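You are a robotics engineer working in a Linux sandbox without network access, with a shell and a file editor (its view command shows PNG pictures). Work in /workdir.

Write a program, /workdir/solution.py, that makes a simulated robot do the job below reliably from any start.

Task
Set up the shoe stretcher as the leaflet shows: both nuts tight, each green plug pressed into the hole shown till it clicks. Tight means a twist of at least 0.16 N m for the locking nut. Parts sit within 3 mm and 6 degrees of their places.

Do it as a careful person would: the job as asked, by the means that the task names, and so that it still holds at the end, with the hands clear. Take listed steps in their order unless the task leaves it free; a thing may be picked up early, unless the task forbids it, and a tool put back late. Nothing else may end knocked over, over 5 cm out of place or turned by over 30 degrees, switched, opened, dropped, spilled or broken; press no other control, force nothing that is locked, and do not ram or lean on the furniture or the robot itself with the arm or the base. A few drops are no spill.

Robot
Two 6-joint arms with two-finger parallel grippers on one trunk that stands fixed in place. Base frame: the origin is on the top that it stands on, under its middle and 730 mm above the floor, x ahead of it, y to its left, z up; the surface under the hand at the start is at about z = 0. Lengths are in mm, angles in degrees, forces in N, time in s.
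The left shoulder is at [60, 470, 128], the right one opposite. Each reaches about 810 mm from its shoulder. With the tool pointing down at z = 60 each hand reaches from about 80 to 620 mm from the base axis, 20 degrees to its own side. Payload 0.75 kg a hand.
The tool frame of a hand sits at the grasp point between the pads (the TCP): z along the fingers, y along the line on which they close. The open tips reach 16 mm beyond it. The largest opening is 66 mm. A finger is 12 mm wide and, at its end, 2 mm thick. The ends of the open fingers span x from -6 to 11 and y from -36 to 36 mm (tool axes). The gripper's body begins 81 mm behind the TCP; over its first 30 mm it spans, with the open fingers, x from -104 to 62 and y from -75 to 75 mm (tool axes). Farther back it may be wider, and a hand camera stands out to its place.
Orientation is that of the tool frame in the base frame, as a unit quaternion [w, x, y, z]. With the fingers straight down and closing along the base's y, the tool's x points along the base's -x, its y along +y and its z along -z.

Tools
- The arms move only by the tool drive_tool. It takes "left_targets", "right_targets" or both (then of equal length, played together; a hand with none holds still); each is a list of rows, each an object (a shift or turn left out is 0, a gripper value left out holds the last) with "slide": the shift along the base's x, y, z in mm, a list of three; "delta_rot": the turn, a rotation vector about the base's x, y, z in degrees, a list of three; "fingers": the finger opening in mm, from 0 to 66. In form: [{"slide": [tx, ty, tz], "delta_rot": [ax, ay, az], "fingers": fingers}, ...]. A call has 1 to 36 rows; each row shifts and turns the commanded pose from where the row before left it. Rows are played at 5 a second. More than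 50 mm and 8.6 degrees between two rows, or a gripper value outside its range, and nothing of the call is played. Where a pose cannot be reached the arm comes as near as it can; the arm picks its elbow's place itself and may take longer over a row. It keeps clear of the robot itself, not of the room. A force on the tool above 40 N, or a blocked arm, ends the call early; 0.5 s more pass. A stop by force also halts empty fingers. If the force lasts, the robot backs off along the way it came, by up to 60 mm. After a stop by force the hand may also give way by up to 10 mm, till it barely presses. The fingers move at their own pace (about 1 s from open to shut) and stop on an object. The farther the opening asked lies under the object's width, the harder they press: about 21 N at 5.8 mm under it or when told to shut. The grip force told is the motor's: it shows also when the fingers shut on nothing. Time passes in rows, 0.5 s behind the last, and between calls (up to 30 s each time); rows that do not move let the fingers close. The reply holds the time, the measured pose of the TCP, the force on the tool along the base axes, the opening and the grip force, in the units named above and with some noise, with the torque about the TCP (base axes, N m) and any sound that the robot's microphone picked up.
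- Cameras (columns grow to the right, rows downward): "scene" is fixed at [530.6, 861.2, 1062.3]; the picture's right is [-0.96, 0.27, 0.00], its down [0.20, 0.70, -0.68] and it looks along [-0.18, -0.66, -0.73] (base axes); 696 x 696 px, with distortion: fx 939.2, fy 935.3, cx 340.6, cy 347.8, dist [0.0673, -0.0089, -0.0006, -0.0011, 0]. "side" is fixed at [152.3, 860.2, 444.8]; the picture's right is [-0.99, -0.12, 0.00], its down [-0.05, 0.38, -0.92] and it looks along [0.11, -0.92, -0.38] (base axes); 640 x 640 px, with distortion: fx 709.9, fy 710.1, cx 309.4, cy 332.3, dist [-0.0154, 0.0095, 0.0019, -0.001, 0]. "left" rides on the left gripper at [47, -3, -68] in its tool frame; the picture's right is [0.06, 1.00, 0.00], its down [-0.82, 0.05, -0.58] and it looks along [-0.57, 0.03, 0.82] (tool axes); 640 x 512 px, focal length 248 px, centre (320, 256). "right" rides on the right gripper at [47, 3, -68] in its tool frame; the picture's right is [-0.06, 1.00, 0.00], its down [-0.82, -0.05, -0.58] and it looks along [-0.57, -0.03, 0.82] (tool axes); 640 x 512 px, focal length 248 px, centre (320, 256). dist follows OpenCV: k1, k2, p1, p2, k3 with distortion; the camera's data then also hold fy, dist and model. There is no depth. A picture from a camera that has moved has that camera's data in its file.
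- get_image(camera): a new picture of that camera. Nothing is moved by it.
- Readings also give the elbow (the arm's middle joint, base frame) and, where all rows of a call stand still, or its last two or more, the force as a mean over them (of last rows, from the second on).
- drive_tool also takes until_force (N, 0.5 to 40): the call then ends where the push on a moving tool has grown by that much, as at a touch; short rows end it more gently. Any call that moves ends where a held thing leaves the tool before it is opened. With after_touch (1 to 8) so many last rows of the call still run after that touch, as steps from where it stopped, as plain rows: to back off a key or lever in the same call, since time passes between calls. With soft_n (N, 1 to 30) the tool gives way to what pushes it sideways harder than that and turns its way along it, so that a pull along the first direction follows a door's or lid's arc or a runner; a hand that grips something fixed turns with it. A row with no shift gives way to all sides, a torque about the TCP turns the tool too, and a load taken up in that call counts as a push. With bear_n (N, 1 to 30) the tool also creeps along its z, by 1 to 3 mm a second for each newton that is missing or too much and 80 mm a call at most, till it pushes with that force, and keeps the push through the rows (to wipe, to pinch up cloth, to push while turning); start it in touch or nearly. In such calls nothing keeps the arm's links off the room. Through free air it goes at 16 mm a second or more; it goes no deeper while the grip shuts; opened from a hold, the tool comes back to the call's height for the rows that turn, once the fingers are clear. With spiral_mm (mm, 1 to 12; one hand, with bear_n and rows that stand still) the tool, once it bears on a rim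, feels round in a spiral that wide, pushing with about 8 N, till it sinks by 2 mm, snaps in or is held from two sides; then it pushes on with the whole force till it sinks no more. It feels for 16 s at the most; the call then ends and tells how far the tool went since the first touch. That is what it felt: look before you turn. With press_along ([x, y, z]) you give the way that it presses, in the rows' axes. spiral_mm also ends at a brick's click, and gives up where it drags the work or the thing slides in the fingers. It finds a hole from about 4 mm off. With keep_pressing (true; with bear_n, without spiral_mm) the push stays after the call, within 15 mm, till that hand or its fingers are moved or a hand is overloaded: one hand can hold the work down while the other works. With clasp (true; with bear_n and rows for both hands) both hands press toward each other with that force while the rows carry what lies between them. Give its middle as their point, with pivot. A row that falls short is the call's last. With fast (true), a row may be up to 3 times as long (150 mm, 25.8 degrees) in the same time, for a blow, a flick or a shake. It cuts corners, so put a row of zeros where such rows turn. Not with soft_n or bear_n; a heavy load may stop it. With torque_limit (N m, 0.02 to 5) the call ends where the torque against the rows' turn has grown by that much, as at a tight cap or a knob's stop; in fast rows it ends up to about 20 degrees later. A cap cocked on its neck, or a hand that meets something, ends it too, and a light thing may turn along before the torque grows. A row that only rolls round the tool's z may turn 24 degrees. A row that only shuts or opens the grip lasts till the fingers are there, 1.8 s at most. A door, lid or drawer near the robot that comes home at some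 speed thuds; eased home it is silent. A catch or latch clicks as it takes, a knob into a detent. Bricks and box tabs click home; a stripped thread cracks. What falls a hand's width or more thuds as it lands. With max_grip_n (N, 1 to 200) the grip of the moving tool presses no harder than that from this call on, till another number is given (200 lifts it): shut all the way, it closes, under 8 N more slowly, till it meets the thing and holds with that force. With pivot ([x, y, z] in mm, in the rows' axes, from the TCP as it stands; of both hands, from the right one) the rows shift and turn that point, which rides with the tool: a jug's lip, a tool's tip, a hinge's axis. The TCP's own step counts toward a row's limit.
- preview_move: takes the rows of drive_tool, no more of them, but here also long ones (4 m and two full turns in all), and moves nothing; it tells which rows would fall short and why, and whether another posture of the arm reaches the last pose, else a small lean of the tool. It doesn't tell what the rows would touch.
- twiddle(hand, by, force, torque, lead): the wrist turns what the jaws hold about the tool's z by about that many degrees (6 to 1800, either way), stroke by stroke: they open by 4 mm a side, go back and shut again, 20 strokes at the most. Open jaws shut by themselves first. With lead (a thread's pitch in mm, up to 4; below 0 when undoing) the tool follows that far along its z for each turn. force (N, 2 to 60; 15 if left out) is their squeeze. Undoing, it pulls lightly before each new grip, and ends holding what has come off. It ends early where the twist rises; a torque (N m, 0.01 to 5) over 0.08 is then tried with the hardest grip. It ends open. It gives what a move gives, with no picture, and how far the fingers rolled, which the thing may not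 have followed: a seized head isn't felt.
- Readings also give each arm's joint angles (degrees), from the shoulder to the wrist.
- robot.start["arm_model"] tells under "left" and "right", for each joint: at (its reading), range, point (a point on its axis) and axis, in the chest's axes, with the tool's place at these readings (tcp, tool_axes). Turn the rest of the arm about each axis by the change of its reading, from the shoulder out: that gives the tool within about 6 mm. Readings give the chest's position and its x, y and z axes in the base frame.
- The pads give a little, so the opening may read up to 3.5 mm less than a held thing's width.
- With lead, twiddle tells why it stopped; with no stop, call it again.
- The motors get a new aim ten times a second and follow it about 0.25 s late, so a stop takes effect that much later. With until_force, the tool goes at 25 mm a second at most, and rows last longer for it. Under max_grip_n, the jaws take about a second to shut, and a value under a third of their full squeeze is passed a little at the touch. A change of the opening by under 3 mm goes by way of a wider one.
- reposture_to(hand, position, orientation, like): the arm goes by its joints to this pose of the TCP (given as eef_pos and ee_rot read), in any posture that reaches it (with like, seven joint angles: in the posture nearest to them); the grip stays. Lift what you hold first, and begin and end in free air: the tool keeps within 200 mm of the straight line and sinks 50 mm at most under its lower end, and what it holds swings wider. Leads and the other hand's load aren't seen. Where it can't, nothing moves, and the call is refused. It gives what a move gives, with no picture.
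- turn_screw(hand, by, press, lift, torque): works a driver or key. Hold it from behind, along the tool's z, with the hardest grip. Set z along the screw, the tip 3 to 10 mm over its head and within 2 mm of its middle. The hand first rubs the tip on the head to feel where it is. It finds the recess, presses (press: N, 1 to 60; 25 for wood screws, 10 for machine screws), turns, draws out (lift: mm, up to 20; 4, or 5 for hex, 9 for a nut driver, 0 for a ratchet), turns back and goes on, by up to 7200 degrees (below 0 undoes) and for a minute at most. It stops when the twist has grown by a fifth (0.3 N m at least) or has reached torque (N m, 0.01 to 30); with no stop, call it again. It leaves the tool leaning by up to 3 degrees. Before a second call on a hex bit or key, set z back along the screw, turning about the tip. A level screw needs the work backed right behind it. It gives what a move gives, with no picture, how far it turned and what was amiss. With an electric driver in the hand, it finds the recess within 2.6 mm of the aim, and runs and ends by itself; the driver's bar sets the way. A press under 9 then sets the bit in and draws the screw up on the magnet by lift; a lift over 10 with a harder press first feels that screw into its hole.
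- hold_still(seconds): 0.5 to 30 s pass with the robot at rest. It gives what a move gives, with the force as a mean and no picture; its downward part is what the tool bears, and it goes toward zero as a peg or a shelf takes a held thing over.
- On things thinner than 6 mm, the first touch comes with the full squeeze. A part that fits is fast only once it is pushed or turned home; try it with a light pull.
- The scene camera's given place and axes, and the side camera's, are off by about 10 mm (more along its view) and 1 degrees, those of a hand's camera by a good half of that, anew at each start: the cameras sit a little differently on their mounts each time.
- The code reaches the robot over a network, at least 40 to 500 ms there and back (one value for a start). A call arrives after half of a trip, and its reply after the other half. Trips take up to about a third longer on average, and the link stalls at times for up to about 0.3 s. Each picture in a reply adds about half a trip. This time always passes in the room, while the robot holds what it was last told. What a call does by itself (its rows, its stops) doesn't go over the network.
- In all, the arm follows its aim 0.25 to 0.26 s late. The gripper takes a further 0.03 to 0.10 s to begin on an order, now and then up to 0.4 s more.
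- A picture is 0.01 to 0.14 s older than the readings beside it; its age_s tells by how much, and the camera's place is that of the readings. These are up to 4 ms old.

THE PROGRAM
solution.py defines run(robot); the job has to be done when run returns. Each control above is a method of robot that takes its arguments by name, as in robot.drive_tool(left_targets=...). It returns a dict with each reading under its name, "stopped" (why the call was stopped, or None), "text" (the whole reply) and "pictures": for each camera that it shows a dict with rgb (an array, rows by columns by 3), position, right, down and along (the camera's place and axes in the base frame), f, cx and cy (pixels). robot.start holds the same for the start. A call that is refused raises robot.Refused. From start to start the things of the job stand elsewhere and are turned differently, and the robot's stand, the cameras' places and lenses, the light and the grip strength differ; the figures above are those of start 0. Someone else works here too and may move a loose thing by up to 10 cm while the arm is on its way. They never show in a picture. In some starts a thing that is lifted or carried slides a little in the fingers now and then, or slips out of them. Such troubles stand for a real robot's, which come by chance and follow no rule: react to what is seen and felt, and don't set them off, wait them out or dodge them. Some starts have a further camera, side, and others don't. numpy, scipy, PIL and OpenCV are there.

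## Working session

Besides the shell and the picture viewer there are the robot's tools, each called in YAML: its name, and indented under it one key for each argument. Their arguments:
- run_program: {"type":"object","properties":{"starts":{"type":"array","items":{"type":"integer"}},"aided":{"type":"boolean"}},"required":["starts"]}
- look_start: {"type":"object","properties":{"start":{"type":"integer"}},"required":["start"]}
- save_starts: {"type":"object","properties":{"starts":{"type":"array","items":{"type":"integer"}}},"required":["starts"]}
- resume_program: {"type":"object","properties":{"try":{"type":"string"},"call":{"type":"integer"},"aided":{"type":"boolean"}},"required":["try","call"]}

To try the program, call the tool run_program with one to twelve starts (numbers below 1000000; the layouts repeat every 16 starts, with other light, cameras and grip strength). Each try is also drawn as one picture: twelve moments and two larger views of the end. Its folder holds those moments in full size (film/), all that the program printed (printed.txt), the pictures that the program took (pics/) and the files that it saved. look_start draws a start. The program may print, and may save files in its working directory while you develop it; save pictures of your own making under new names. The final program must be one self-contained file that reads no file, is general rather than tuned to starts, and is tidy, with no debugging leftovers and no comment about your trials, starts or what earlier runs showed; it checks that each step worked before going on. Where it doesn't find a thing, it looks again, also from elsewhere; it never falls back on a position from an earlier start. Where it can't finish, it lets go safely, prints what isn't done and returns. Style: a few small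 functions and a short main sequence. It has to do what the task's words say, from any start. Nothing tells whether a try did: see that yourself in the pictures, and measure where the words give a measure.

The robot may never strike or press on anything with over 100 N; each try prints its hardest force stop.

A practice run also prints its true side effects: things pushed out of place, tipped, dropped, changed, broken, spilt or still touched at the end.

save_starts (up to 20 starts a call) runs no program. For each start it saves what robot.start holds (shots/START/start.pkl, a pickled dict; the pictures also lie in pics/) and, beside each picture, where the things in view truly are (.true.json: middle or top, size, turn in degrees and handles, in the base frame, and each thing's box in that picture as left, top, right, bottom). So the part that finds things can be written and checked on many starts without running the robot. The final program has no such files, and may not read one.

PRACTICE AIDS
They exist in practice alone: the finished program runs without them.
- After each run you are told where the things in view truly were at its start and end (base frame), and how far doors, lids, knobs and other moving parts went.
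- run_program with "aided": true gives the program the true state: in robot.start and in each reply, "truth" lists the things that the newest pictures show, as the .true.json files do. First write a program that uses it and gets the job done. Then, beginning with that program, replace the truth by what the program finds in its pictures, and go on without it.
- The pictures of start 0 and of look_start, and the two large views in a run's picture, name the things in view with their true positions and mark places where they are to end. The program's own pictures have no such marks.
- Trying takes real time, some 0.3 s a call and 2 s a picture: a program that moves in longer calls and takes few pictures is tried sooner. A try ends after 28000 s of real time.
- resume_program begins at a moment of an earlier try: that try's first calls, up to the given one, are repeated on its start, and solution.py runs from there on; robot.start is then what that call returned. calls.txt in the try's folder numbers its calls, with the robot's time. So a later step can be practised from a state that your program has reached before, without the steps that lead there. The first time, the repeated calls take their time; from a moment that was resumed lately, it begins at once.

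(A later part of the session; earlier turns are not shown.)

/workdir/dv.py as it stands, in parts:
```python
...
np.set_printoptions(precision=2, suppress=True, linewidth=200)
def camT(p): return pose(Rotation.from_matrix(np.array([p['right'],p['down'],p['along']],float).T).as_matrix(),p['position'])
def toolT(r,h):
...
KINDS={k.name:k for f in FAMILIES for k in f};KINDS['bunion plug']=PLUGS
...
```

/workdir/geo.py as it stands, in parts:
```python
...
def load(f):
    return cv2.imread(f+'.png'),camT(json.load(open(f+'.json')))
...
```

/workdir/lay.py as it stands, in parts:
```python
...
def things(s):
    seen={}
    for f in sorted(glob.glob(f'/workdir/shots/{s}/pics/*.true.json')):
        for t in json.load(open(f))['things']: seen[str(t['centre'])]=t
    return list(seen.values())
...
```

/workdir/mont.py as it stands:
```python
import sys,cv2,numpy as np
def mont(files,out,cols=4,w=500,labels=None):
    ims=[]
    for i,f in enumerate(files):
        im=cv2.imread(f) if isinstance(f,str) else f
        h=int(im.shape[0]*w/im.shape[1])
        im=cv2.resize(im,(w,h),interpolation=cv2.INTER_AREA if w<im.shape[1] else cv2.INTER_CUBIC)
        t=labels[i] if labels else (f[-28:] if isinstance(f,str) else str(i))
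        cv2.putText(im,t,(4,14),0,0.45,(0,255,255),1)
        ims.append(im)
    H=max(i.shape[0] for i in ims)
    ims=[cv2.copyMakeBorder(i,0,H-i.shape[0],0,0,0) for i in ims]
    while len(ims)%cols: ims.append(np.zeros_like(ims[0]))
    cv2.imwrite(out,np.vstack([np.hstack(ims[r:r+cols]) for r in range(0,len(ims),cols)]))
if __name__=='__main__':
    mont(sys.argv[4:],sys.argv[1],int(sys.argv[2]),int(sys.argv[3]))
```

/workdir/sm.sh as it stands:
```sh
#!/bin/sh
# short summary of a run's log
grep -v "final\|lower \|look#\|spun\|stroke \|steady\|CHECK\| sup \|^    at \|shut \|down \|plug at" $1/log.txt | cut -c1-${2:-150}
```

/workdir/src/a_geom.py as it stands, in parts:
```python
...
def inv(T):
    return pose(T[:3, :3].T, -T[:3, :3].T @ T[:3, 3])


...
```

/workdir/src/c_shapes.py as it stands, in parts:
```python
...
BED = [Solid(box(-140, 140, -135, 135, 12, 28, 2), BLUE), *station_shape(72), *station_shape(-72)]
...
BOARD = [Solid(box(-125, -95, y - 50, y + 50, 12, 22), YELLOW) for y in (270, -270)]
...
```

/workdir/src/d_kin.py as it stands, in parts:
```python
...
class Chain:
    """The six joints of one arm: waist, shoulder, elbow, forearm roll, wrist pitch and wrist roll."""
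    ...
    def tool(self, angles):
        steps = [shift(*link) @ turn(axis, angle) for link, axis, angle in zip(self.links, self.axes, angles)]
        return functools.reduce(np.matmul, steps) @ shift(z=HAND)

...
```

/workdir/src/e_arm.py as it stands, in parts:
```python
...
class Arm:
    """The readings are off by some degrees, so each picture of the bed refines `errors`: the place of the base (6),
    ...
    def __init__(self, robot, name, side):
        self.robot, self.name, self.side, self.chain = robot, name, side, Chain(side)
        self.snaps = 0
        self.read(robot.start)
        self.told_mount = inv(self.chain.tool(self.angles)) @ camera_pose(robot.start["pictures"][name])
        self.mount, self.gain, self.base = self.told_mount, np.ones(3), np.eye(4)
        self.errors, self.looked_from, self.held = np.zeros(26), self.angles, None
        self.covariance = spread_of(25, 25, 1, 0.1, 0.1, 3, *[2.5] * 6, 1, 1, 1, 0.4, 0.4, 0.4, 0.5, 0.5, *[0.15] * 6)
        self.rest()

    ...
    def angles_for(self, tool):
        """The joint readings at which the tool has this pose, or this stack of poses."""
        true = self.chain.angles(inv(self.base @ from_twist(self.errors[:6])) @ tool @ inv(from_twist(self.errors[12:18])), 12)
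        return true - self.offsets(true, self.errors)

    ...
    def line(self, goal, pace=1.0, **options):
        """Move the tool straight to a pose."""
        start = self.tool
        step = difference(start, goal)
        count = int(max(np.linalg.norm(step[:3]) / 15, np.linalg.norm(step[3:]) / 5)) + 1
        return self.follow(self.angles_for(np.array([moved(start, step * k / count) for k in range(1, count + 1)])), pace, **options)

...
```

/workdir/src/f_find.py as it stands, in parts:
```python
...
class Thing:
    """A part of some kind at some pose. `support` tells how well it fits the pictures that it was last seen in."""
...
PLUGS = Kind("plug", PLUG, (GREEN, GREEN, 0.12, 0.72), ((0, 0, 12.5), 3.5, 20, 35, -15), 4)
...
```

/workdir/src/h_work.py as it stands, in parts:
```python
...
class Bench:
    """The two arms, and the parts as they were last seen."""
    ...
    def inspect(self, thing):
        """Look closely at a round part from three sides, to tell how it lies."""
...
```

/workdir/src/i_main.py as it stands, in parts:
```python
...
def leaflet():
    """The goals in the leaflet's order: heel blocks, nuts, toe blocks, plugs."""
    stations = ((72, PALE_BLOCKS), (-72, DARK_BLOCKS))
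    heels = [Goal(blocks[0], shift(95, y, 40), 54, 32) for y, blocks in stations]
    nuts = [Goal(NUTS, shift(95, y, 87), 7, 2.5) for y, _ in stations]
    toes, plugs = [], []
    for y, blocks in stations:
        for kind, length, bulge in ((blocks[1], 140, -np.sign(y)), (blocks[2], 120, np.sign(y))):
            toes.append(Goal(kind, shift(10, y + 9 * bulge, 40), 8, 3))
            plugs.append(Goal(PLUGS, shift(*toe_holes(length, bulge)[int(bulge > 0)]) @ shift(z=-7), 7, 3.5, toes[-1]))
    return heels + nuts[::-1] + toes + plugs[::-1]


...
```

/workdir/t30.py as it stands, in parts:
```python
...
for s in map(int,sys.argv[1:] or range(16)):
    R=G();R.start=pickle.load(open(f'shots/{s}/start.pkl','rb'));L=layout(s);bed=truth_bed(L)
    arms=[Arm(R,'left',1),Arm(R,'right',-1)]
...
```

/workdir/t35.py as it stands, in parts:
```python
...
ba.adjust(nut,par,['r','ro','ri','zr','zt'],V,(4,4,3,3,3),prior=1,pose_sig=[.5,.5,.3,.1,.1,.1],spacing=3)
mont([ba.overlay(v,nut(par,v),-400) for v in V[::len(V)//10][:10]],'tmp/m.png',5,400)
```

```bash
cd /workdir; for s in 48 49 50 51 52 53 55; do echo "=== $s"; sh sm.sh runs/021_start$s 110 | grep -v "peck (0, 0)\|snap\|survey\|tighten" | sed 's/ toe block//; s/ block//; s/locking //' | awk '/GOAL/{printf "[%s]\n",$NF;next}/move/{printf "%s; ",$0;next}/pressed/{printf "pressed %s Fz %s ",$2,$NF;next}{printf "%s; ",$0}' | tr -s ' ' | grep -v "^ move [^;]*; \[t[0-9]*\]$" | cut -c1-420; done
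```

```text
=== 48
 move t308 nut right [ 25.1 4.7 0. -90. ] [ 168. -360. 14.] -> [-205. 99. 15.] tilt 90; TROUBLE the nut is not where it was; move t413 nut left [13.4 3.8 2.3 37.5] [-214. 98. 13.] -> [-212. 106. 0.] tilt 90; move t374 nut right [ 0.6 0.6 0. -0. ] [-213. 105. 9.] -> [ 95. -72. 87.] tilt 0; turned 2279; [t753]
 move t785 nut left [ 2.8 1.2 1.6 15. ] [-170. 197. 9.] -> [95. 72. 87.] tilt 0; turned 2225; [t1034]
 move t1264 plug right [ 0.8 0.1 0.7 -7.5] [ 140. -279. 26.] -> [-32. -97. 72.] tilt 0; move t1345 plug right [ 3. 0.1 2.9 -7.5] [ 64. -189. 26.] -> [-34. -97. 71.] tilt 0; TROUBLE the plug does not go in; pressed 0 Fz 29.7] [t1487]
 move t1513 plug right [ 27.4 2.5 4.3 -142.5] [ -29. -233. 19.] -> [ -0. -370. 22.] tilt 180; relocate 0.33 165; move t1606 plug right [ 14.2 2.5 3.7 -52.5] [ 3. -356. 20.] -> [ 0. -244. 12.] tilt 90; move t1697 plug right [ 0.9 0.1 0.8 -7.5] [ 2. -245. 25.] -> [-75. -47. 66.] tilt 0; pressed 1 Fz 6.3] [t1783]
 move t1808 plug left [ 0.9 0.1 0.8 -7.5] [133. 265. 25.] -> [-75. 97. 64.] tilt 0; pressed 1 Fz 6.4] [t1906]
 move t1930 plug left [ 0.9 0.1 0.9 -7.5] [-184. 241. 14.] -> [-33. 47. 74.] tilt 0; pressed 1 Fz 8.7] [t2019]
=== 49
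 move t85 pale heel left [ 2.6 0.6 2. 15. ] [ 62. 356. 32.] -> [95. 72. 40.] tilt 2; TROUBLE the pale heel is not where it was; move t147 pale heel left [ 2.8 0.8 2. 15. ] [-28. 320. 31.] -> [95. 72. 40.] tilt 1; [t225]
 move t336 nut right [ 0.5 0.3 0.1 -0. ] [ -71. -391. 22.] -> [ 95. -72. 87.] tilt 0; turned 2218; [t567]
 move t599 nut left [ 2.3 0.7 1.6 15. ] [-91. 187. 22.] -> [95. 72. 87.] tilt 0; [429 drive_tool t840] left hand out of reach, approached as far as the arm can: row 1 (row 1: the arm is st; turned 2196; [t843]
 [585 drive_tool t1067] right hand out of reach, approached as far as the arm can: row 1 (row 1: the arm wou; TROUBLE out of reach; [593 drive_tool t1086] right hand out of reach, approached as far as the arm can: row 2 (row 2: the arm wou; TROUBLE out of reach; [601 drive_tool t1105] right hand out of reach, approached as far as the arm can: row 2 (row 2: the arm wou; TROUBLE out of reach; [609 drive_tool t1124] rig
=== 50
 move t226 nut right [ 0.9 0.6 0.3 -7.5] [-208. -187. 10.] -> [ 95. -72. 87.] tilt 0; turned 2215; [t425]
 move t453 nut left [1.1 0.4 0.7 7.5] [-142. 229. 22.] -> [95. 72. 87.] tilt 0; turned 2206; [t644]
 move t806 plug right [ 0.8 0.1 0.7 -7.5] [ -58. -345. 26.] -> [-33. -97. 74.] tilt 0; pressed 1 Fz 8.5] [t879]
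 move t900 plug right [ 1. 0.1 0.9 -7.5] [-112. -343. 26.] -> [-74. -47. 66.] tilt 0; pressed 1 Fz 7.5] [t965]
 move t989 plug left [ 0.9 0.1 0.8 -7.5] [-202. 263. 14.] -> [-75. 97. 64.] tilt 0; pressed 1 Fz 6.4] [t1060]
 move t1082 plug left [ 0.7 0.1 0.6 -7.5] [-196. 82. 15.] -> [-32. 47. 74.] tilt 0; pressed 1 Fz 10.4] [t1150]
=== 51
 move t250 nut right [ 0.6 0.5 0.1 -0. ] [ -54. -328. 21.] -> [ 95. -72. 87.] tilt 0; turned 2260; [t448]
 move t474 nut left [ 2.5 0.8 1.6 15. ] [-41. 355. 21.] -> [95. 72. 87.] tilt 0; turned 2160; [t665]
 move t665 long pale left [ 0.2 0. 0.2 -0. ] [ 30. 188. 37.] -> [10. 63. 40.] tilt 0; TROUBLE the long pale is not where it was; move t681 long pale left [ 0.2 0.1 0.2 -5. ] [ -3. 257. 38.] -> [10. 63. 40.] tilt 0; [t719]
 relocate 0.02 65; move t855 plug right [ 13.9 2.4 3.7 -52.5] [ 107. -486. 9.] -> [-206. -34. 0.] tilt 90; TROUBLE the plug is not where it was; move t955 plug right [ 0.8 0.1 0.7 -7.5] [ 25. -263. 25.] -> [-33. -98. 74.] tilt 0; pressed 1 Fz 9.1] [t1020]
 move t757 plug left [ 7.4 0.8 6.7 30. ] [-216. -23. 12.] -> [-74. -47. 66.] tilt 43; [746 drive_tool t1101] left hand out of reach, approached as far as the arm can: row 1 (row 1: the arm can'; pressed 0 Fz 29.7] [t1146]
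 move t1170 plug left [ 0.9 0.1 0.8 -7.5] [152. 344. 26.] -> [-75. 97. 64.] tilt 0; pressed 1 Fz 9.6] [t1235]
 move t1256 plug left [ 0.9 0.1 0.8 -7.5] [-94. 209. 26.] -> [-33. 48. 74.] tilt 0; pressed 1 Fz 7.9] [t1322]
=== 52
 move t246 nut right [ 0.3 0.3 0. -0. ] [ -79. -350. 22.] -> [ 95. -72. 87.] tilt 0; turned 2214; [t438]
 move t444 nut right [ 2. 1. 1. -15.] [-103. 195. 22.] -> [95. 72. 87.] tilt 0; turned 2213; [t672]
 move t678 long dark right [ 0. 0. 0. -0.] [ 95. -178. 37.] -> [ 10. -63. 40.] tilt 0; [525 drive_tool t804] stopped in row 6 (right hand): the held thing left the tool; the commanded pose is no; TROUBLE stopped in row 6 (right hand): the held thing left the tool; the commanded pose is now the measured ; move t813 long dark right [ 0. 0. 0. -0.] [ 84. -179. 37.] -> [ 10. -63. 40.] tilt 1; TROUBLE the long dark is not
 move t927 plug right [ 0.7 0.1 0.6 -7.5] [ -21. -278. 26.] -> [-33. -98. 74.] tilt 0; pressed 1 Fz 5.9] [t998]
 move t1018 plug right [ 1. 0.1 0.9 -7.5] [ -71. -214. 26.] -> [-74. -48. 66.] tilt 0; pressed 1 Fz 5.7] [t1096]
 move t1122 plug left [ 0.9 0.1 0.8 -7.5] [-147. 250. 26.] -> [-75. 97. 64.] tilt 0; pressed 1 Fz 8.9] [t1191]
 move t1196 plug right [ 0.6 0.1 0.5 -7.5] [-207. 121. 14.] -> [-33. 48. 74.] tilt 0; pressed 1 Fz ] [t1295]
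=== 53
 move t264 nut right [14.2 3.6 3.2 45. ] [-167. -282. 13.] -> [ 0. -350. 12.] tilt 52; move t354 nut right [ 0.4 0.3 0.1 -0. ] [ -1. -353. 22.] -> [ 95. -72. 87.] tilt 0; [367 drive_tool t594] right hand out of reach, approached as far as the arm can: row 1 (row 1: the arm can'; turned 2272; [t596]
 move t627 nut left [ 2.6 0.8 1.8 15. ] [-125. 192. 21.] -> [95. 72. 87.] tilt 0; turned 2305; [t884]
 move t1095 plug right [ 27.1 2.4 4.3 -142.5] [ 79. -475. 7.] -> [ -0. -370. 22.] tilt 180; relocate 0.00 49; TROUBLE the plug is not where it was; move t1147 plug right [ 26.8 3.5 2.9 135. ] [ 78. -475. 7.] -> [ -0. -370. 22.] tilt 180; [737 drive_tool t1163] the right forearm leant on something, up to 13 N; [738 drive_tool t1164] the right forearm leant on something, up to 25 N | stopped in row 3 (right hand): th; 
 [849 drive_tool t1393] the right forearm leant on something, up to 6 N | hardest press of base, trunk or ar; [850 drive_tool t1397] the right forearm leant on something, up to 5 N | hardest press of base, trunk or ar; 
=== 55
 move t239 nut right [ 3.3 1.3 2. 22.5] [-202. -290. 10.] -> [ 95. -72. 87.] tilt 0; turned 2182; [t426]
 move t455 nut left [ 2.8 1.5 1.3 -15. ] [-167. 243. 10.] -> [95. 72. 87.] tilt 21; TROUBLE the nut does not go in; move t574 nut left [ 2.1 0.9 1.2 -15. ] [-221. -30. 10.] -> [95. 72. 87.] tilt 0; turned 2290; [t828]
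 move t1015 plug right [ 0.8 0.1 0.7 -7.5] [-197. -175. 14.] -> [-33. -97. 72.] tilt 0; pressed 1 Fz 6.2] [t1072]
 move t1076 plug right [ 1. 0.1 0.9 -7.5] [-190. -92. 14.] -> [-75. -47. 66.] tilt 0; pressed 1 Fz 5.5] [t1163]
 move t1190 plug left [ 0.9 0.1 0.9 -7.5] [-197. 198. 15.] -> [-75. 97. 64.] tilt 0; pressed 1 Fz ] [t1253]
 move t1167 plug right [ 0.6 0.1 0.5 -7.5] [-192. 147. 15.] -> [-33. 47. 74.] tilt 0; pressed 1 Fz ] [t1358]
```

```bash
cd /workdir; ls runs/021_start53/film; grep -n "move t1095" -A12 runs/021_start53/log.txt | cut -c1-170; ls runs/021_start53/pics | tail -30 | tr '\n' ' '
```

```text
00_0s.png
01_43s.png
02_117s.png
03_162s.png
04_226s.png
05_321s.png
06_503s.png
07_696s.png
08_860s.png
09_1008s.png
10_1241s.png
11_1397s.png
399:  move t1095 plug right [  27.1    2.4    4.3 -142.5] [  79. -475.    7.] -> [  -0. -370.   22.] tilt 180
400-      relocate 0.00 49
401-      look#92 right sup 0.00 n 0 [ 0.   0.2  0.4  0.  -0.1  0.1] moving 0.07
402-    #92 plug sup 0.81 at [  79.1 -473.7   22.2] t179 d [0.3 1.2 1.1] | true [ 0.1  0.7 -0.3] t180
403-      look#93 right sup 1.03 n 45 [1.6 5.6 0.1 0.1 0.2 0.1] moving 0.04
404-    #93 plug sup 0.22 at [  78.6 -474.3   22. ] t179 d [-0.5 -0.7 -0.2] | true [ 0.6  1.4 -0.1] t180
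405-  TROUBLE the plug is not where it was
406-      look#94 right sup 1.02 n 93 [-0.9 -4.6  0.  -0.4 -0.1 -0.2] moving 0.13
407-  survey 0 [('plug', -198.0, -159.0, 15.0, 1.04), ('plug', -194.0, 245.0, 15.0, 1.04), ('plug', 124.0, 404.0, 30.0, 1.03), ('plug', 78.0, -476.0, 17.0, 1.0)]
408-    #98 plug sup 0.89 at [  78.4 -474.9   21.8] t180 d [  0.3   0.8 -10. ] | true [0.6 1.9 0.1] t180
409-  move t1147 plug right [ 26.8   3.5   2.9 135. ] [  78. -475.    7.] -> [  -0. -370.   22.] tilt 180
410-   [737 drive_tool t1163] the right forearm leant on something, up to 13 N
411-   [738 drive_tool t1164] the right forearm leant on something, up to 25 N | stopped in row 3 (right hand): the arm was blocked; the commanded pose is now the measure
815_right.json 815_right.png 819_right.json 819_right.png 823_right.json 823_right.png 826_right.json 826_right.png 830_right.json 830_right.png 832_right.json 832_right.png 836_right.json 836_right.png 840_right.json 840_right.png 844_right.json 844_right.png 854_right.json 854_right.png 858_right.json 858_right.png 862_right.json 862_right.png 892_right.json 892_right.png 896_right.json 896_right.png 900_right.json 900_right.png 
```

View /workdir/runs/021_start53/film.png

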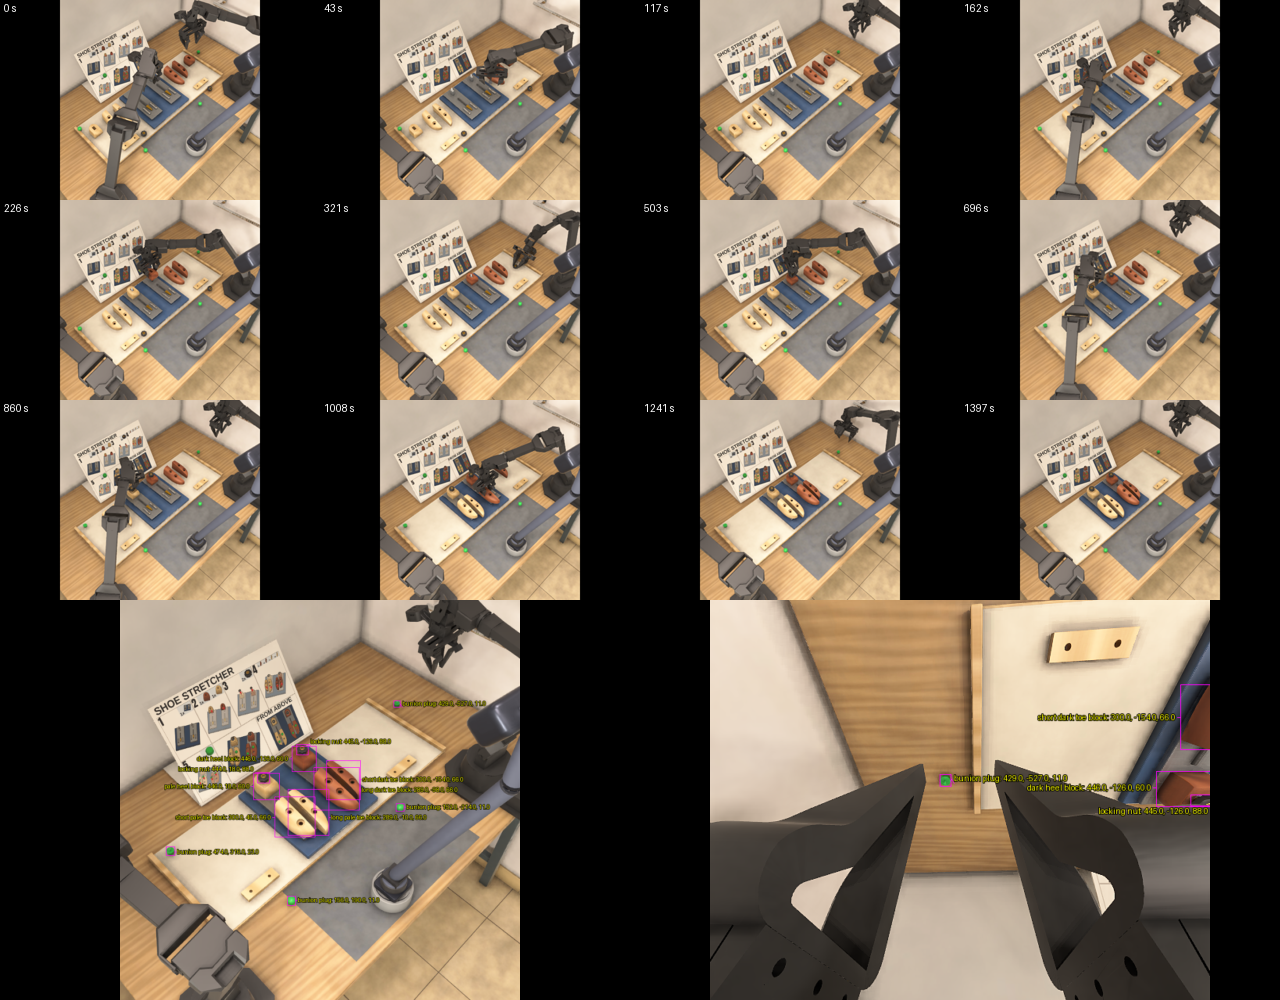

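```bash
cd /workdir; cat dv.py | head -60; cat > t37.py <<'E'
import pickle,numpy as np,cv2
ims=[]
for s in range(16):
    d=pickle.load(open(f'shots/{s}/start.pkl','rb'));p=d['pictures']['scene']
    R=np.array([p['right'],p['down'],p['along']]);x,y=np.meshgrid(np.arange(1000,-250,-5.),np.arange(1000,-1000,-5.),indexing='ij')
    P=np.stack([x,y,0*x],-1).reshape(-1,3);C=(P-p['position'])@R.T
    K=np.array([[p['f'],0,p['cx']],[0,p.get('fy',p['f']),p['cy']],[0,0,1]])
    uv=cv2.projectPoints(C,np.zeros(3),np.zeros(3),K,np.array(p.get('dist',[0]*5),float))[0].reshape(*x.shape,2).astype(np.float32)
    im=cv2.remap(p['rgb'][...,::-1].copy(),uv[...,0],uv[...,1],cv2.INTER_LINEAR)
    for Y in (-800,-700,-600,600,700,800): cv2.line(im,((1000-Y)//5,0),((1000-Y)//5,250),(0,0,255) if abs(Y)==700 else (255,0,0),1)
    for X in (0,700,800): cv2.line(im,(0,(1000-X)//5),(400,(1000-X)//5),(255,0,0),1)
    cv2.putText(im,str(s),(3,14),0,.5,(0,255,255),1);ims.append(im)
cv2.imwrite('tmp/m.png',np.vstack([np.hstack(ims[i:i+4]) for i in range(0,16,4)]))
E
python3 t37.py
```

```text
import os
os.environ['OPENBLAS_NUM_THREADS']='1'
import glob,pickle,json,time,sys
for _f in sorted(glob.glob('/workdir/src/[a-y]_*.py')): exec(compile(open(_f).read(),_f,'exec'))
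from mont import mont
np.set_printoptions(precision=2, suppress=True, linewidth=200)
def camT(p): return pose(Rotation.from_matrix(np.array([p['right'],p['down'],p['along']],float).T).as_matrix(),p['position'])
def toolT(r,h):
    q=r[h+'_ee_rot'];return pose(Rotation.from_quat([*q[1:],q[0]]).as_matrix(),r[h+'_eef_pos'])
def loadpic(f):
    d=json.load(open(f+'.json'));d['rgb']=cv2.imread(f+'.png')[...,::-1];return d
def draw(pic,items,s=1.0,pad=20,crop=False,gamma=.75):
    """items: (shape, seen_as[, screens])"""
    U=[pic.pixels(apply(it[1],outline(pic,it[0],it[1],it[2] if len(it)>2 else (),3000)[0])) for it in items]
    im=(255*np.clip(pic.rgb[...,::-1]/255,0,1)**gamma).astype('u1');x0=y0=0
    if crop is not False:
        A=np.vstack(U) if crop is True else np.array(crop)
        if len(A):
            c=(A.min(0)+A.max(0))/2;r=int(min((A.max(0)-A.min(0)).max()/2+pad,255));x0,y0=np.clip(c-r,0,pic.size-2*r).astype(int);im=im[y0:y0+2*r,x0:x0+2*r]
    if s>20: s=s/im.shape[1]
    c=cv2.resize(im,None,fx=s,fy=s,interpolation=cv2.INTER_CUBIC)
    for k,uv in enumerate(U):
        for p in (uv-[x0,y0]+.5)*s-.5: cv2.circle(c,tuple(np.round(p*8).astype(int)),5,[(255,0,255),(255,255,0),(0,0,255),(0,255,255)][k%4],-1,cv2.LINE_AA,3)
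    return c
def views(run,s):
    out=[]
    for v in pickle.load(open(f'/workdir/runs/{run:03d}_start{s}/log.pkl','rb')):
        if 'rgb' not in v: continue
        p=Picture(dict(rgb=v['rgb'],f=247.7,cx=320,cy=256),v.get('gain',1.0));p.camera=v['camera'];p.fingers=np.unpackbits(v['fingers']).reshape(512,640);v['pic']=p;out.append(v)
    return out
def crop(p,centre,r,w=400,gamma=.8):
    c=apply(inv(p.camera),centre);uv=p.pixels(c);k=r/c[2]*p.f;s=w/(2*k)
    M=np.array([[s,0,w/2-s*uv[0]],[0,s,w/2-s*uv[1]]]);im=(255*np.clip(p.rgb[...,::-1]/255,0,1)**gamma).astype('u1')
    return cv2.warpAffine(im,M,(w,w),flags=cv2.INTER_CUBIC)[::-1,::-1].copy()
KINDS={k.name:k for f in FAMILIES for k in f};KINDS['bunion plug']=PLUGS
def looks(run,s):
    out=[];d=f'/workdir/runs/{run:03d}_start{s}';f=open(d+'/looks.pkl','rb');F=sorted((x[:-4] for x in glob.glob(d+'/pics/*.png') if '/000_' not in x),key=lambda x:int(x.split('/')[-1].split('_')[0]))
    while True:
        try: v=pickle.load(f)
        except EOFError: return out
        v['file']=F[v['images']-1];out.append(v)
def lookpic(v):
    p=Picture(loadpic(v['file']),v['gain']);p.camera=v['camera'];p.fingers=p.covered([apply(inv(v['mount']),c) for c in finger_clouds(v['opening'])],3);return p
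def true_pose(t,bed):
    k=KINDS[t['name']];c=(0,0,8) if k is NUTS else (0,0,11) if k is PLUGS else (2.5,0,20) if 'heel' in k.name else (k.middle[0],np.sign(k.middle[1])*18.5,26)
    return inv(bed)@shift(*t['centre'])@turn(Z,t['yaw']+90)@shift(*-np.array(c))
```

View /workdir/tmp/m.png

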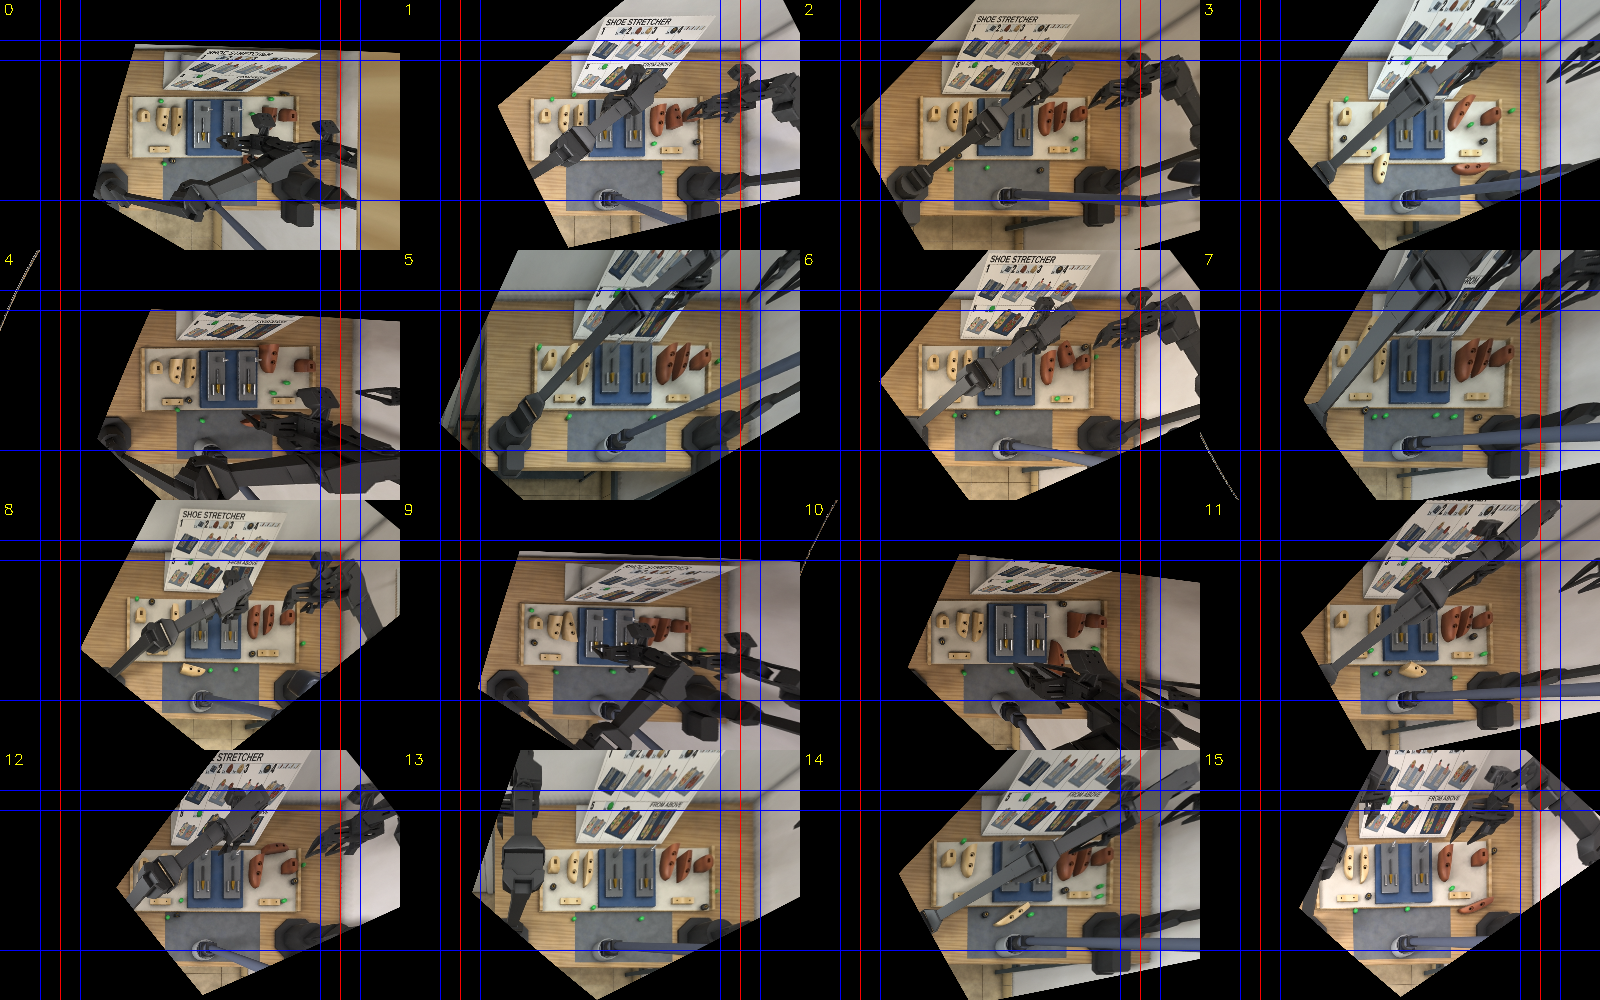

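```bash
cd /workdir; cat >> dv.py <<'E'
def note(*a): pass
def loadcheck(f):
    d=pickle.load(open(f,'rb'));bench=Bench.__new__(Bench);bench.arms=[]
    for a in d['arms']:
        arm=Arm.__new__(Arm);vars(arm).update(a,robot=None,chain=Chain(a['side']),held=None);arm.mishaps=[];bench.arms.append(arm)
    bench.things=[Thing(KINDS[n],T,s) for n,T,s in d['things']];bench.busy=bench.arms[d['busy']];bench.lost=None;bench.landmarks=BED+BOARD;goals=leaflet()
    for g,i in zip(goals,d['goals']): g.thing=bench.things[i[0]] if i else None
    return bench,goals
E
cat src/d_kin.py; grep CHECK runs/021_start49/log.txt | tail -1; cat > t38.py <<'E'
from dv import *
b,g=loadcheck(sorted(glob.glob('runs/021_start49/check*.pkl'),key=lambda x:int(x.split('check')[1][:-4]))[-1])
for t in b.things:
    if t.kind is PLUGS: print(t.middle)
def view(arm,tool):
    print(arm.name,(inv(arm.base)@tool)[:3,3],tool[:3,2],tool[:3,0],arm.angles_for(tool));return None
b.view=view
t=max([t for t in b.things if t.kind is PLUGS],key=lambda t:-t.middle[1])
try:b.inspect(t)
except Exception as e: print(e)
E
python3 t38.py; sed -n '/move t308/,/move t413/p' runs/021_start48/log.txt | grep -v "look#" | cut -c1-160
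```

```text
# ---------------------------------------------------------------- the arms' joints

UPPER_ARM, FOREARM, HAND = np.array([59.55, 0, 300]), 300.0, 199.7
LOWEST, HIGHEST = np.array([[-174, -101, 16, -174, -103, -174], [174, 68, 175, 174, 124, 174]], float)


class Chain:
    """The six joints of one arm: waist, shoulder, elbow, forearm roll, wrist pitch and wrist roll."""

    def __init__(self, side):
        self.side, self.shoulder = side, np.array([60, 470.0 * side, 128])
        self.axes = np.array([-side * Z, Y, Y, -side * Z, Y, -side * Z])
        self.links = np.array([self.shoulder, (0, 0, 0), UPPER_ARM, FOREARM * Z, (0, 0, 0), (0, 0, 0)])

    def tool(self, angles):
        steps = [shift(*link) @ turn(axis, angle) for link, axis, angle in zip(self.links, self.axes, angles)]
        return functools.reduce(np.matmul, steps) @ shift(z=HAND)

    def angles(self, tool, least_bend=0):
        """The joint angles that come nearest to a pose, or to a stack of poses, with the elbow up."""
        x, y, z = np.moveaxis(tool[..., :3, 3] - HAND * tool[..., :3, 2] - self.shoulder, -1, 0)
        upper, crook = np.linalg.norm(UPPER_ARM), np.arctan2(UPPER_ARM[0], UPPER_ARM[2])
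        stretch = (x * x + y * y + z * z - upper ** 2 - FOREARM ** 2) / (2 * upper * FOREARM)
        bend = np.arccos(np.clip(stretch, -1, np.cos(np.radians(least_bend))))
        waist, elbow = np.arctan2(y, x), bend + crook
        shoulder = np.arctan2(np.hypot(x, y), z) - crook - np.arctan2(FOREARM * np.sin(bend), upper + FOREARM * np.cos(bend))
        forearm = Rotation.from_euler("ZY", np.stack([waist, shoulder + elbow], -1)).as_matrix()
        wrist = np.swapaxes(forearm, -1, -2) @ tool[..., :3, :3]
        roll, spin = np.arctan2(wrist[..., 1, 2], wrist[..., 0, 2]), np.arctan2(wrist[..., 2, 1], -wrist[..., 2, 0])
        pitch = np.arccos(np.clip(wrist[..., 2, 2], -1, 1))
        return np.degrees(np.stack([waist, shoulder, elbow, roll, pitch, spin], -1)) * self.axes.sum(1)
CHECK 8 call 578 cpu 60
[173.31 201.99  12.49]
[143.3  317.9   26.66]
[ -78.48 -180.     27.08]
[-217.84 -228.98   11.33]
right [ 192.65 -329.18   69.73] [-0.  0. -1.] [ 0.94 -0.34 -0.  ] [  50.21  -17.67  140.92   -1.3    59.96 -108.55]
right [  91.91 -346.94   69.73] [ 0.  0. -1.] [-0.77 -0.64 -0.  ] [ 76.54 -32.03 151.24  -1.96  64.02  38.1 ]
right [ 126.9  -250.82   69.73] [ 0. -0. -1.] [-0.17  0.98 -0.  ] [ 73.71  -9.71 133.53  -1.59  59.88 155.1 ]
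'NoneType' object has no attribute 'f'
  move t308 locking nut right [ 25.1   4.7   0.  -90. ] [ 168. -360.   14.] -> [-205.   99.   15.] tilt 90
    #28 locking nut sup 0.74 at [ 159.  -355.8   13.6] t89 d [ 0.4  0.6 -0.2] | true [-0.4 -0.1  0.3] t90 y66
    #29 locking nut sup 0.74 at [ 159.  -355.8   13.6] t89 d [0.1 0.1 0.1] | true [-0.4 -0.2  0.3] t90 y66
    at [-0.1  0.5 -0.4 -0.3 -0.2 -0.2]
    shut [-0.3  0.7 -0.7 -0.3 -0.2 -0.2] open 28.9 grip 22.2 F [2.6 0.6 4.9]
    #30 held sup 0.77 d [-0.5 -0.   1.1 -0.  -2.1  0.7] off [-1.1  4.4 22.1  2.   1.6 -0.5] | true [ 0.4 -1.9  1.8] t90 y-135
    #31 held sup 0.76 d [-0.1  0.   0.1 -0.1  0.   0.4] off [-0.7 -1.6  6.7 -0.2  0.2 -0.7] | true [ 0.  -1.9  2.6] t93 y-134
      lower [-0.7 -1.6  6.7 -0.2  0.2 -0.7] F 0.3
      lower [ 0.4  0.3  6.6  0.  -0.5  0.2] F 3.1
      lower [ 0.3 -1.5  3.4 -0.2 -0.5  0.2] F 2.0
      lower [ 0.2 -2.1 -1.6 -0.6 -0.6  0. ] F 0.1
    peck (0, 0) gap -1.6 open 28.9 grip 22.0 F [-1.5 -9.9  0.1]
    #32 locking nut sup 0.31 at [-203.8   98.1   12.3] t87 d [ 1.1 -0.5 -1.9] | true [-2.7 -8.9  1.3] t90 y-135
  TROUBLE the locking nut is not where it was
  survey 0 [('locking nut', -165.0, 197.0, 7.0, 0.67), ('locking nut', -214.0, 97.0, 12.0, 0.85)]
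    #37 locking nut sup 0.73 at [-206.8   90.4   13.2] t90 d [0.2 1.4 1.5] | true [ 0.  -1.5  0.8] t90 y-135
  move t413 locking nut left [13.4  3.8  2.3 37.5] [-214.   98.   13.] -> [-212.  106.    0.] tilt 90
```

```bash
cd /workdir; sed -n '/move t1264/,/move t1606/p' runs/021_start48/log.txt | grep -v "look#\|CHECK" | cut -c1-150 | awk '/lower/{n++; l=$0; next} {if(n){print l, "(" n ")"; n=0} print}'
```

```text
  move t1264 plug right [ 0.8  0.1  0.7 -7.5] [ 140. -279.   26.] -> [-32. -97.  72.] tilt 0
    #102 plug sup 1.03 at [ 141.2 -280.2   11.4] t0 d [ 0.9 -1.1  0. ] | true [-0.2  1.2  0.7] t0
    #103 plug sup 1.03 at [ 141.4 -279.8   11.3] t1 d [ 0.2  0.3 -0.1] | true [-0.4  0.9  0.8] t0
    at [ 1.   0.4  0.4  0.  -0.1  0.3]
    shut [ 1.   0.5  0.7  0.  -0.1  0.3] open 18.5 grip 22.1 F [ 2.  -0.4 -0.2]
    #104 held sup 1.04 d [ 0.2 -0.  -0.8  0.1  0.8 -0. ] off [-2.5 -0.2 26.6 -0.4  0.9 -0. ] | true [-0.1 -0.1  1.4] t1
    #104 short dark toe block sup 0.90 at [  9.7 -82.   39.3] t1 d [-1.1 -0.3 -0.6  0.2  0.  -0.1] | true [0.6 1.2 1. ] t0 y-90
    #105 held sup 1.04 d [ 0.4  0.  -0.6 -0.   0.7 -0. ] off [-0.6 -0.3 14.9 -0.2  0.4  0. ] | true [1.1 0.4 1.7] t1
    #105 short dark toe block sup 0.81 at [  9.7 -82.1  39.3] t1 d [-0.  -0.1 -0.   0.2 -0.3 -0. ] | true [0.7 1.4 1.4] t0 y-90
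      lower [-0.1  0.2  3.3 -1.4  1.2 -0. ] F 7.2 (10)
    peck (0, 0) gap 3.3 open 18.7 grip 22.3 F [-2.8 -3.1  7.2]
    #106 plug sup 1.04 at [-33.7 -96.8  78.3] t1 d [0.1 0.7 7. ] | true [ 0.8  0.6 -2.2] t3
    #109 plug sup 1.05 at [  63.9 -189.2   11.5] t0 d [-0.6 -1.1 -1.7] | true [1.1 1.2 0.6] t0
  move t1345 plug right [ 3.   0.1  2.9 -7.5] [  64. -189.   26.] -> [-34. -97.  71.] tilt 0
    #110 plug sup 1.04 at [  64.5 -190.1   11.9] t0 d [ 0.6 -0.8  0.4] | true [0.5 2.1 0.2] t0
    #111 plug sup 1.04 at [  63.9 -190.6   12.8] t0 d [-0.6 -0.5  0.9] | true [ 1.1  2.5 -0.7] t0
    at [-0.7  0.8 -0.5 -0.6  0.   0.5]
    shut [-2.4 -0.2 -1.9 -0.8  0.5  0.6] open 18.4 grip 22.1 F [-2.7 -1.7  0.8]
    #112 held sup 0.88 d [ 0.3 -0.2 -0.1 -0.   0.8 -0. ] off [ 1.1  0.6 26.9 -0.4  0.5  0.4] | true [-0.4  0.7 -0. ] t1
    #112 short dark toe block sup 0.79 at [ 10.3 -81.2  39.8] t1 d [ 0.5  0.9  0.6  0.  -0.   0.4] | true [0.1 0.8 0.8] t0 y-90
   [791 drive_tool t1379] heard: snap
    #113 held sup 0.85 d [-0.7  0.  -1.7 -0.  -0.   0. ] off [ 0.4  0.1 20.5  0.5 -0.2 -0. ] | true [-1.2 -0.3  0.8] t3
    #113 short dark toe block sup 0.83 at [ 10.2 -81.1  40.1] t1 d [-0.1  0.   0.3  0.   0.1 -0. ] | true [0.1 0.8 0.5] t0 y-90
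      lower [ 0.4  0.  20.2  0.5 -0.2  0. ] F 22.1 (1)
    peck (0, 0) gap 20.2 open 18.7 grip 22.1 F [ 4.3  1.6 22.1]
    #114 held sup 0.85 d [ 0.2  0.  -0.6 -0.   0.   0. ] off [-1.5 -0.6 20.7  0.2  0.3  0.1] | true [-0.3  0.3  0.2] t4
    #114 short dark toe block sup 0.85 at [  9.8 -81.2  40.4] t1 d [-0.4 -0.1  0.3  0.1  0.   0. ] | true [0.5 0.9 0.2] t0 y-90
    #115 held sup 0.53 d [-4.5  0.1 -0.7  0.  -1.2 -0.1] off [ 1.5  1.2 13.8  0.2 -0.8  0.5] | true [-3.8 -1.4  6.9] t9
    #115 short dark toe block sup 0.88 at [  9.5 -81.1  40.6] t1 d [-0.3  0.1  0.1  0.1  0.  -0. ] | true [-0.2  0.8  0. ] t0 y-90
      lower [-1.8 -1.3 12.3 -0.5  0.3  0.4] F 24.0 (1)
    peck (0, 0) gap 12.3 open 16.6 grip 22.0 F [ 2.8  4.  24. ]
    #116 held sup 0.56 d [ 2.7  0.5  0.6 -0.1 -0.6 -0. ] off [-6.2 -5.4 12.7 -1.2  0.7  0.4] | true [2.  1.9 8.8] t8
    #116 short dark toe block sup 0.78 at [  9.2 -82.3  40.5] t1 d [-0.2 -1.2 -0.   0.9  0.1 -0.3] | true [0.1 0.  0.2] t2 y-90
    #117 held sup 0.53 d [ 3.6  0.5  0.9 -0.2 -0.2  0.1] off [-4.2 -1.4 11.4  0.1 -0.7  0.3] | true [2.5 1.7 9.4] t9
    #117 short dark toe block sup 0.83 at [ 10.2 -81.2  40.7] t0 d [ 0.9  1.1  0.2 -0.3 -0.   0.2] | true [ 0.1  1.  -0. ] t0 y-90
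  TROUBLE the plug does not go in
    #118 held sup 1.03 d [-1.4  0.3 -8.2  0.1 -2.4  0. ] off [ 0.  -2.8 29.8  1.  -1.8 -0.4] | true [0.3 2.  0.3] t8
    #119 held sup 1.03 d [ 0.4  0.  -0.5  0.  -0.1 -0. ] off [-0.9 -0.6  8.5 -0.1 -0.5  0.4] | true [-0.1  2.6  0.6] t7
      lower [-0.3 -0.4  4.8 -0.7  0.   0.2] F 13.9 (6)
    peck (0, 0) gap 4.8 open 16.5 grip 21.3 F [-6.2 -4.4 13.9]
    #120 plug sup 0.00 at [  -0.3 -243.6   12. ] t0 d [-0.3  0.4  0. ] | true [-28.7  12.6   0.1] t180
  survey 0 [('plug', -185.0, 241.0, 16.0, 1.03), ('plug', 134.0, 263.0, 23.0, 0.81), ('plug', -34.0, -97.0, 93.0, 1.04), ('plug', -30.0, -232.0, 24.0,
    #123 short dark toe block sup 0.91 at [  9.8 -82.2  41. ] t1 d [-0.4 -0.9  0.3 -0.2 -0.2 -0. ] | true [ 0.6  0.9 -0.2] t0 y-90
    #123 plug sup 1.03 at [-34.2 -98.6  75.4] t1 d [-0.6 -1.9 -2.9] | true [ 1.3  1.5 -4.2] t0
      lower [ 0.6  0.6 -0.9 -1.2  0.6  0.5] F 29.7 (16)
    pressed 0 open 5.2 grip 0.0 F [-7.4 -8.2 29.7]
    #124 plug sup 1.04 at [-33.7 -98.4  74.7] t1 d [ 0.5  0.1 -0.6] | true [ 0.9  1.4 -3.6] t0
    plug at [-0.  -0.4  1.9]
GOAL plug True t1487
    #127 plug sup 0.91 at [ -29.2 -232.6   32.9] t180 d [ 1.2 -0.8 -5.2] | true [0.2 1.6 1. ] t180
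  move t1513 plug right [  27.4    2.5    4.3 -142.5] [ -29. -233.   19.] -> [  -0. -370.   22.] tilt 180
    #128 plug sup 0.81 at [ -29.3 -231.2   32.9] t180 d [-0.1  1.5 -0. ] | true [0.3 0.1 1. ] t180
    #129 plug sup 0.84 at [ -29.5 -230.8   32.3] t179 d [-0.4  0.3 -0.6] | true [ 0.6 -0.2  1.6] t180
    at [-0.2  0.6  0.3  0.  -0.3  0. ]
    shut [-1.   0.8 -0.3  0.1 -0.1 -0. ] open 18.4 grip 21.8 F [2.9 1.3 3.1]
    #130 held sup 0.92 d [-1.3 -0.   2.2  0.1  3.7  0.1] off [ 0.5  0.  21.2 -4.1 -0.2 -0.7] | true [ 1.3 -2.6  0.6] t90
      relocate 0.33 165
    #131 held sup 0.91 d [-0.1  0.   0.2  0.1 -0.1  0.1] off [-0.8 -4.4  7.9 -0.1 -0.8 -0.5] | true [3.7 0.8 0.3] t86
      lower [ 0.1 -0.3 -0.5  3.  -2.3 -0. ] F 3.3 (14)
    peck (0, 0) gap -0.5 open 18.4 grip 21.9 F [-0.9  0.3  3.3]
    #132 plug sup 0.90 at [   1.4 -369.9   21.5] t90 d [ 1.3  0.4 -0.5] | true [ 1.7 -0.   0.6] t90
    #135 plug sup 1.00 at [   4.1 -370.6   20.4] t90 d [ 1.9 -0.7 -1. ] | true [-0.4  0.7  1.6] t90
  move t1606 plug right [ 14.2   2.5   3.7 -52.5] [   3. -356.   20.] -> [   0. -244.   12.] tilt 90
```

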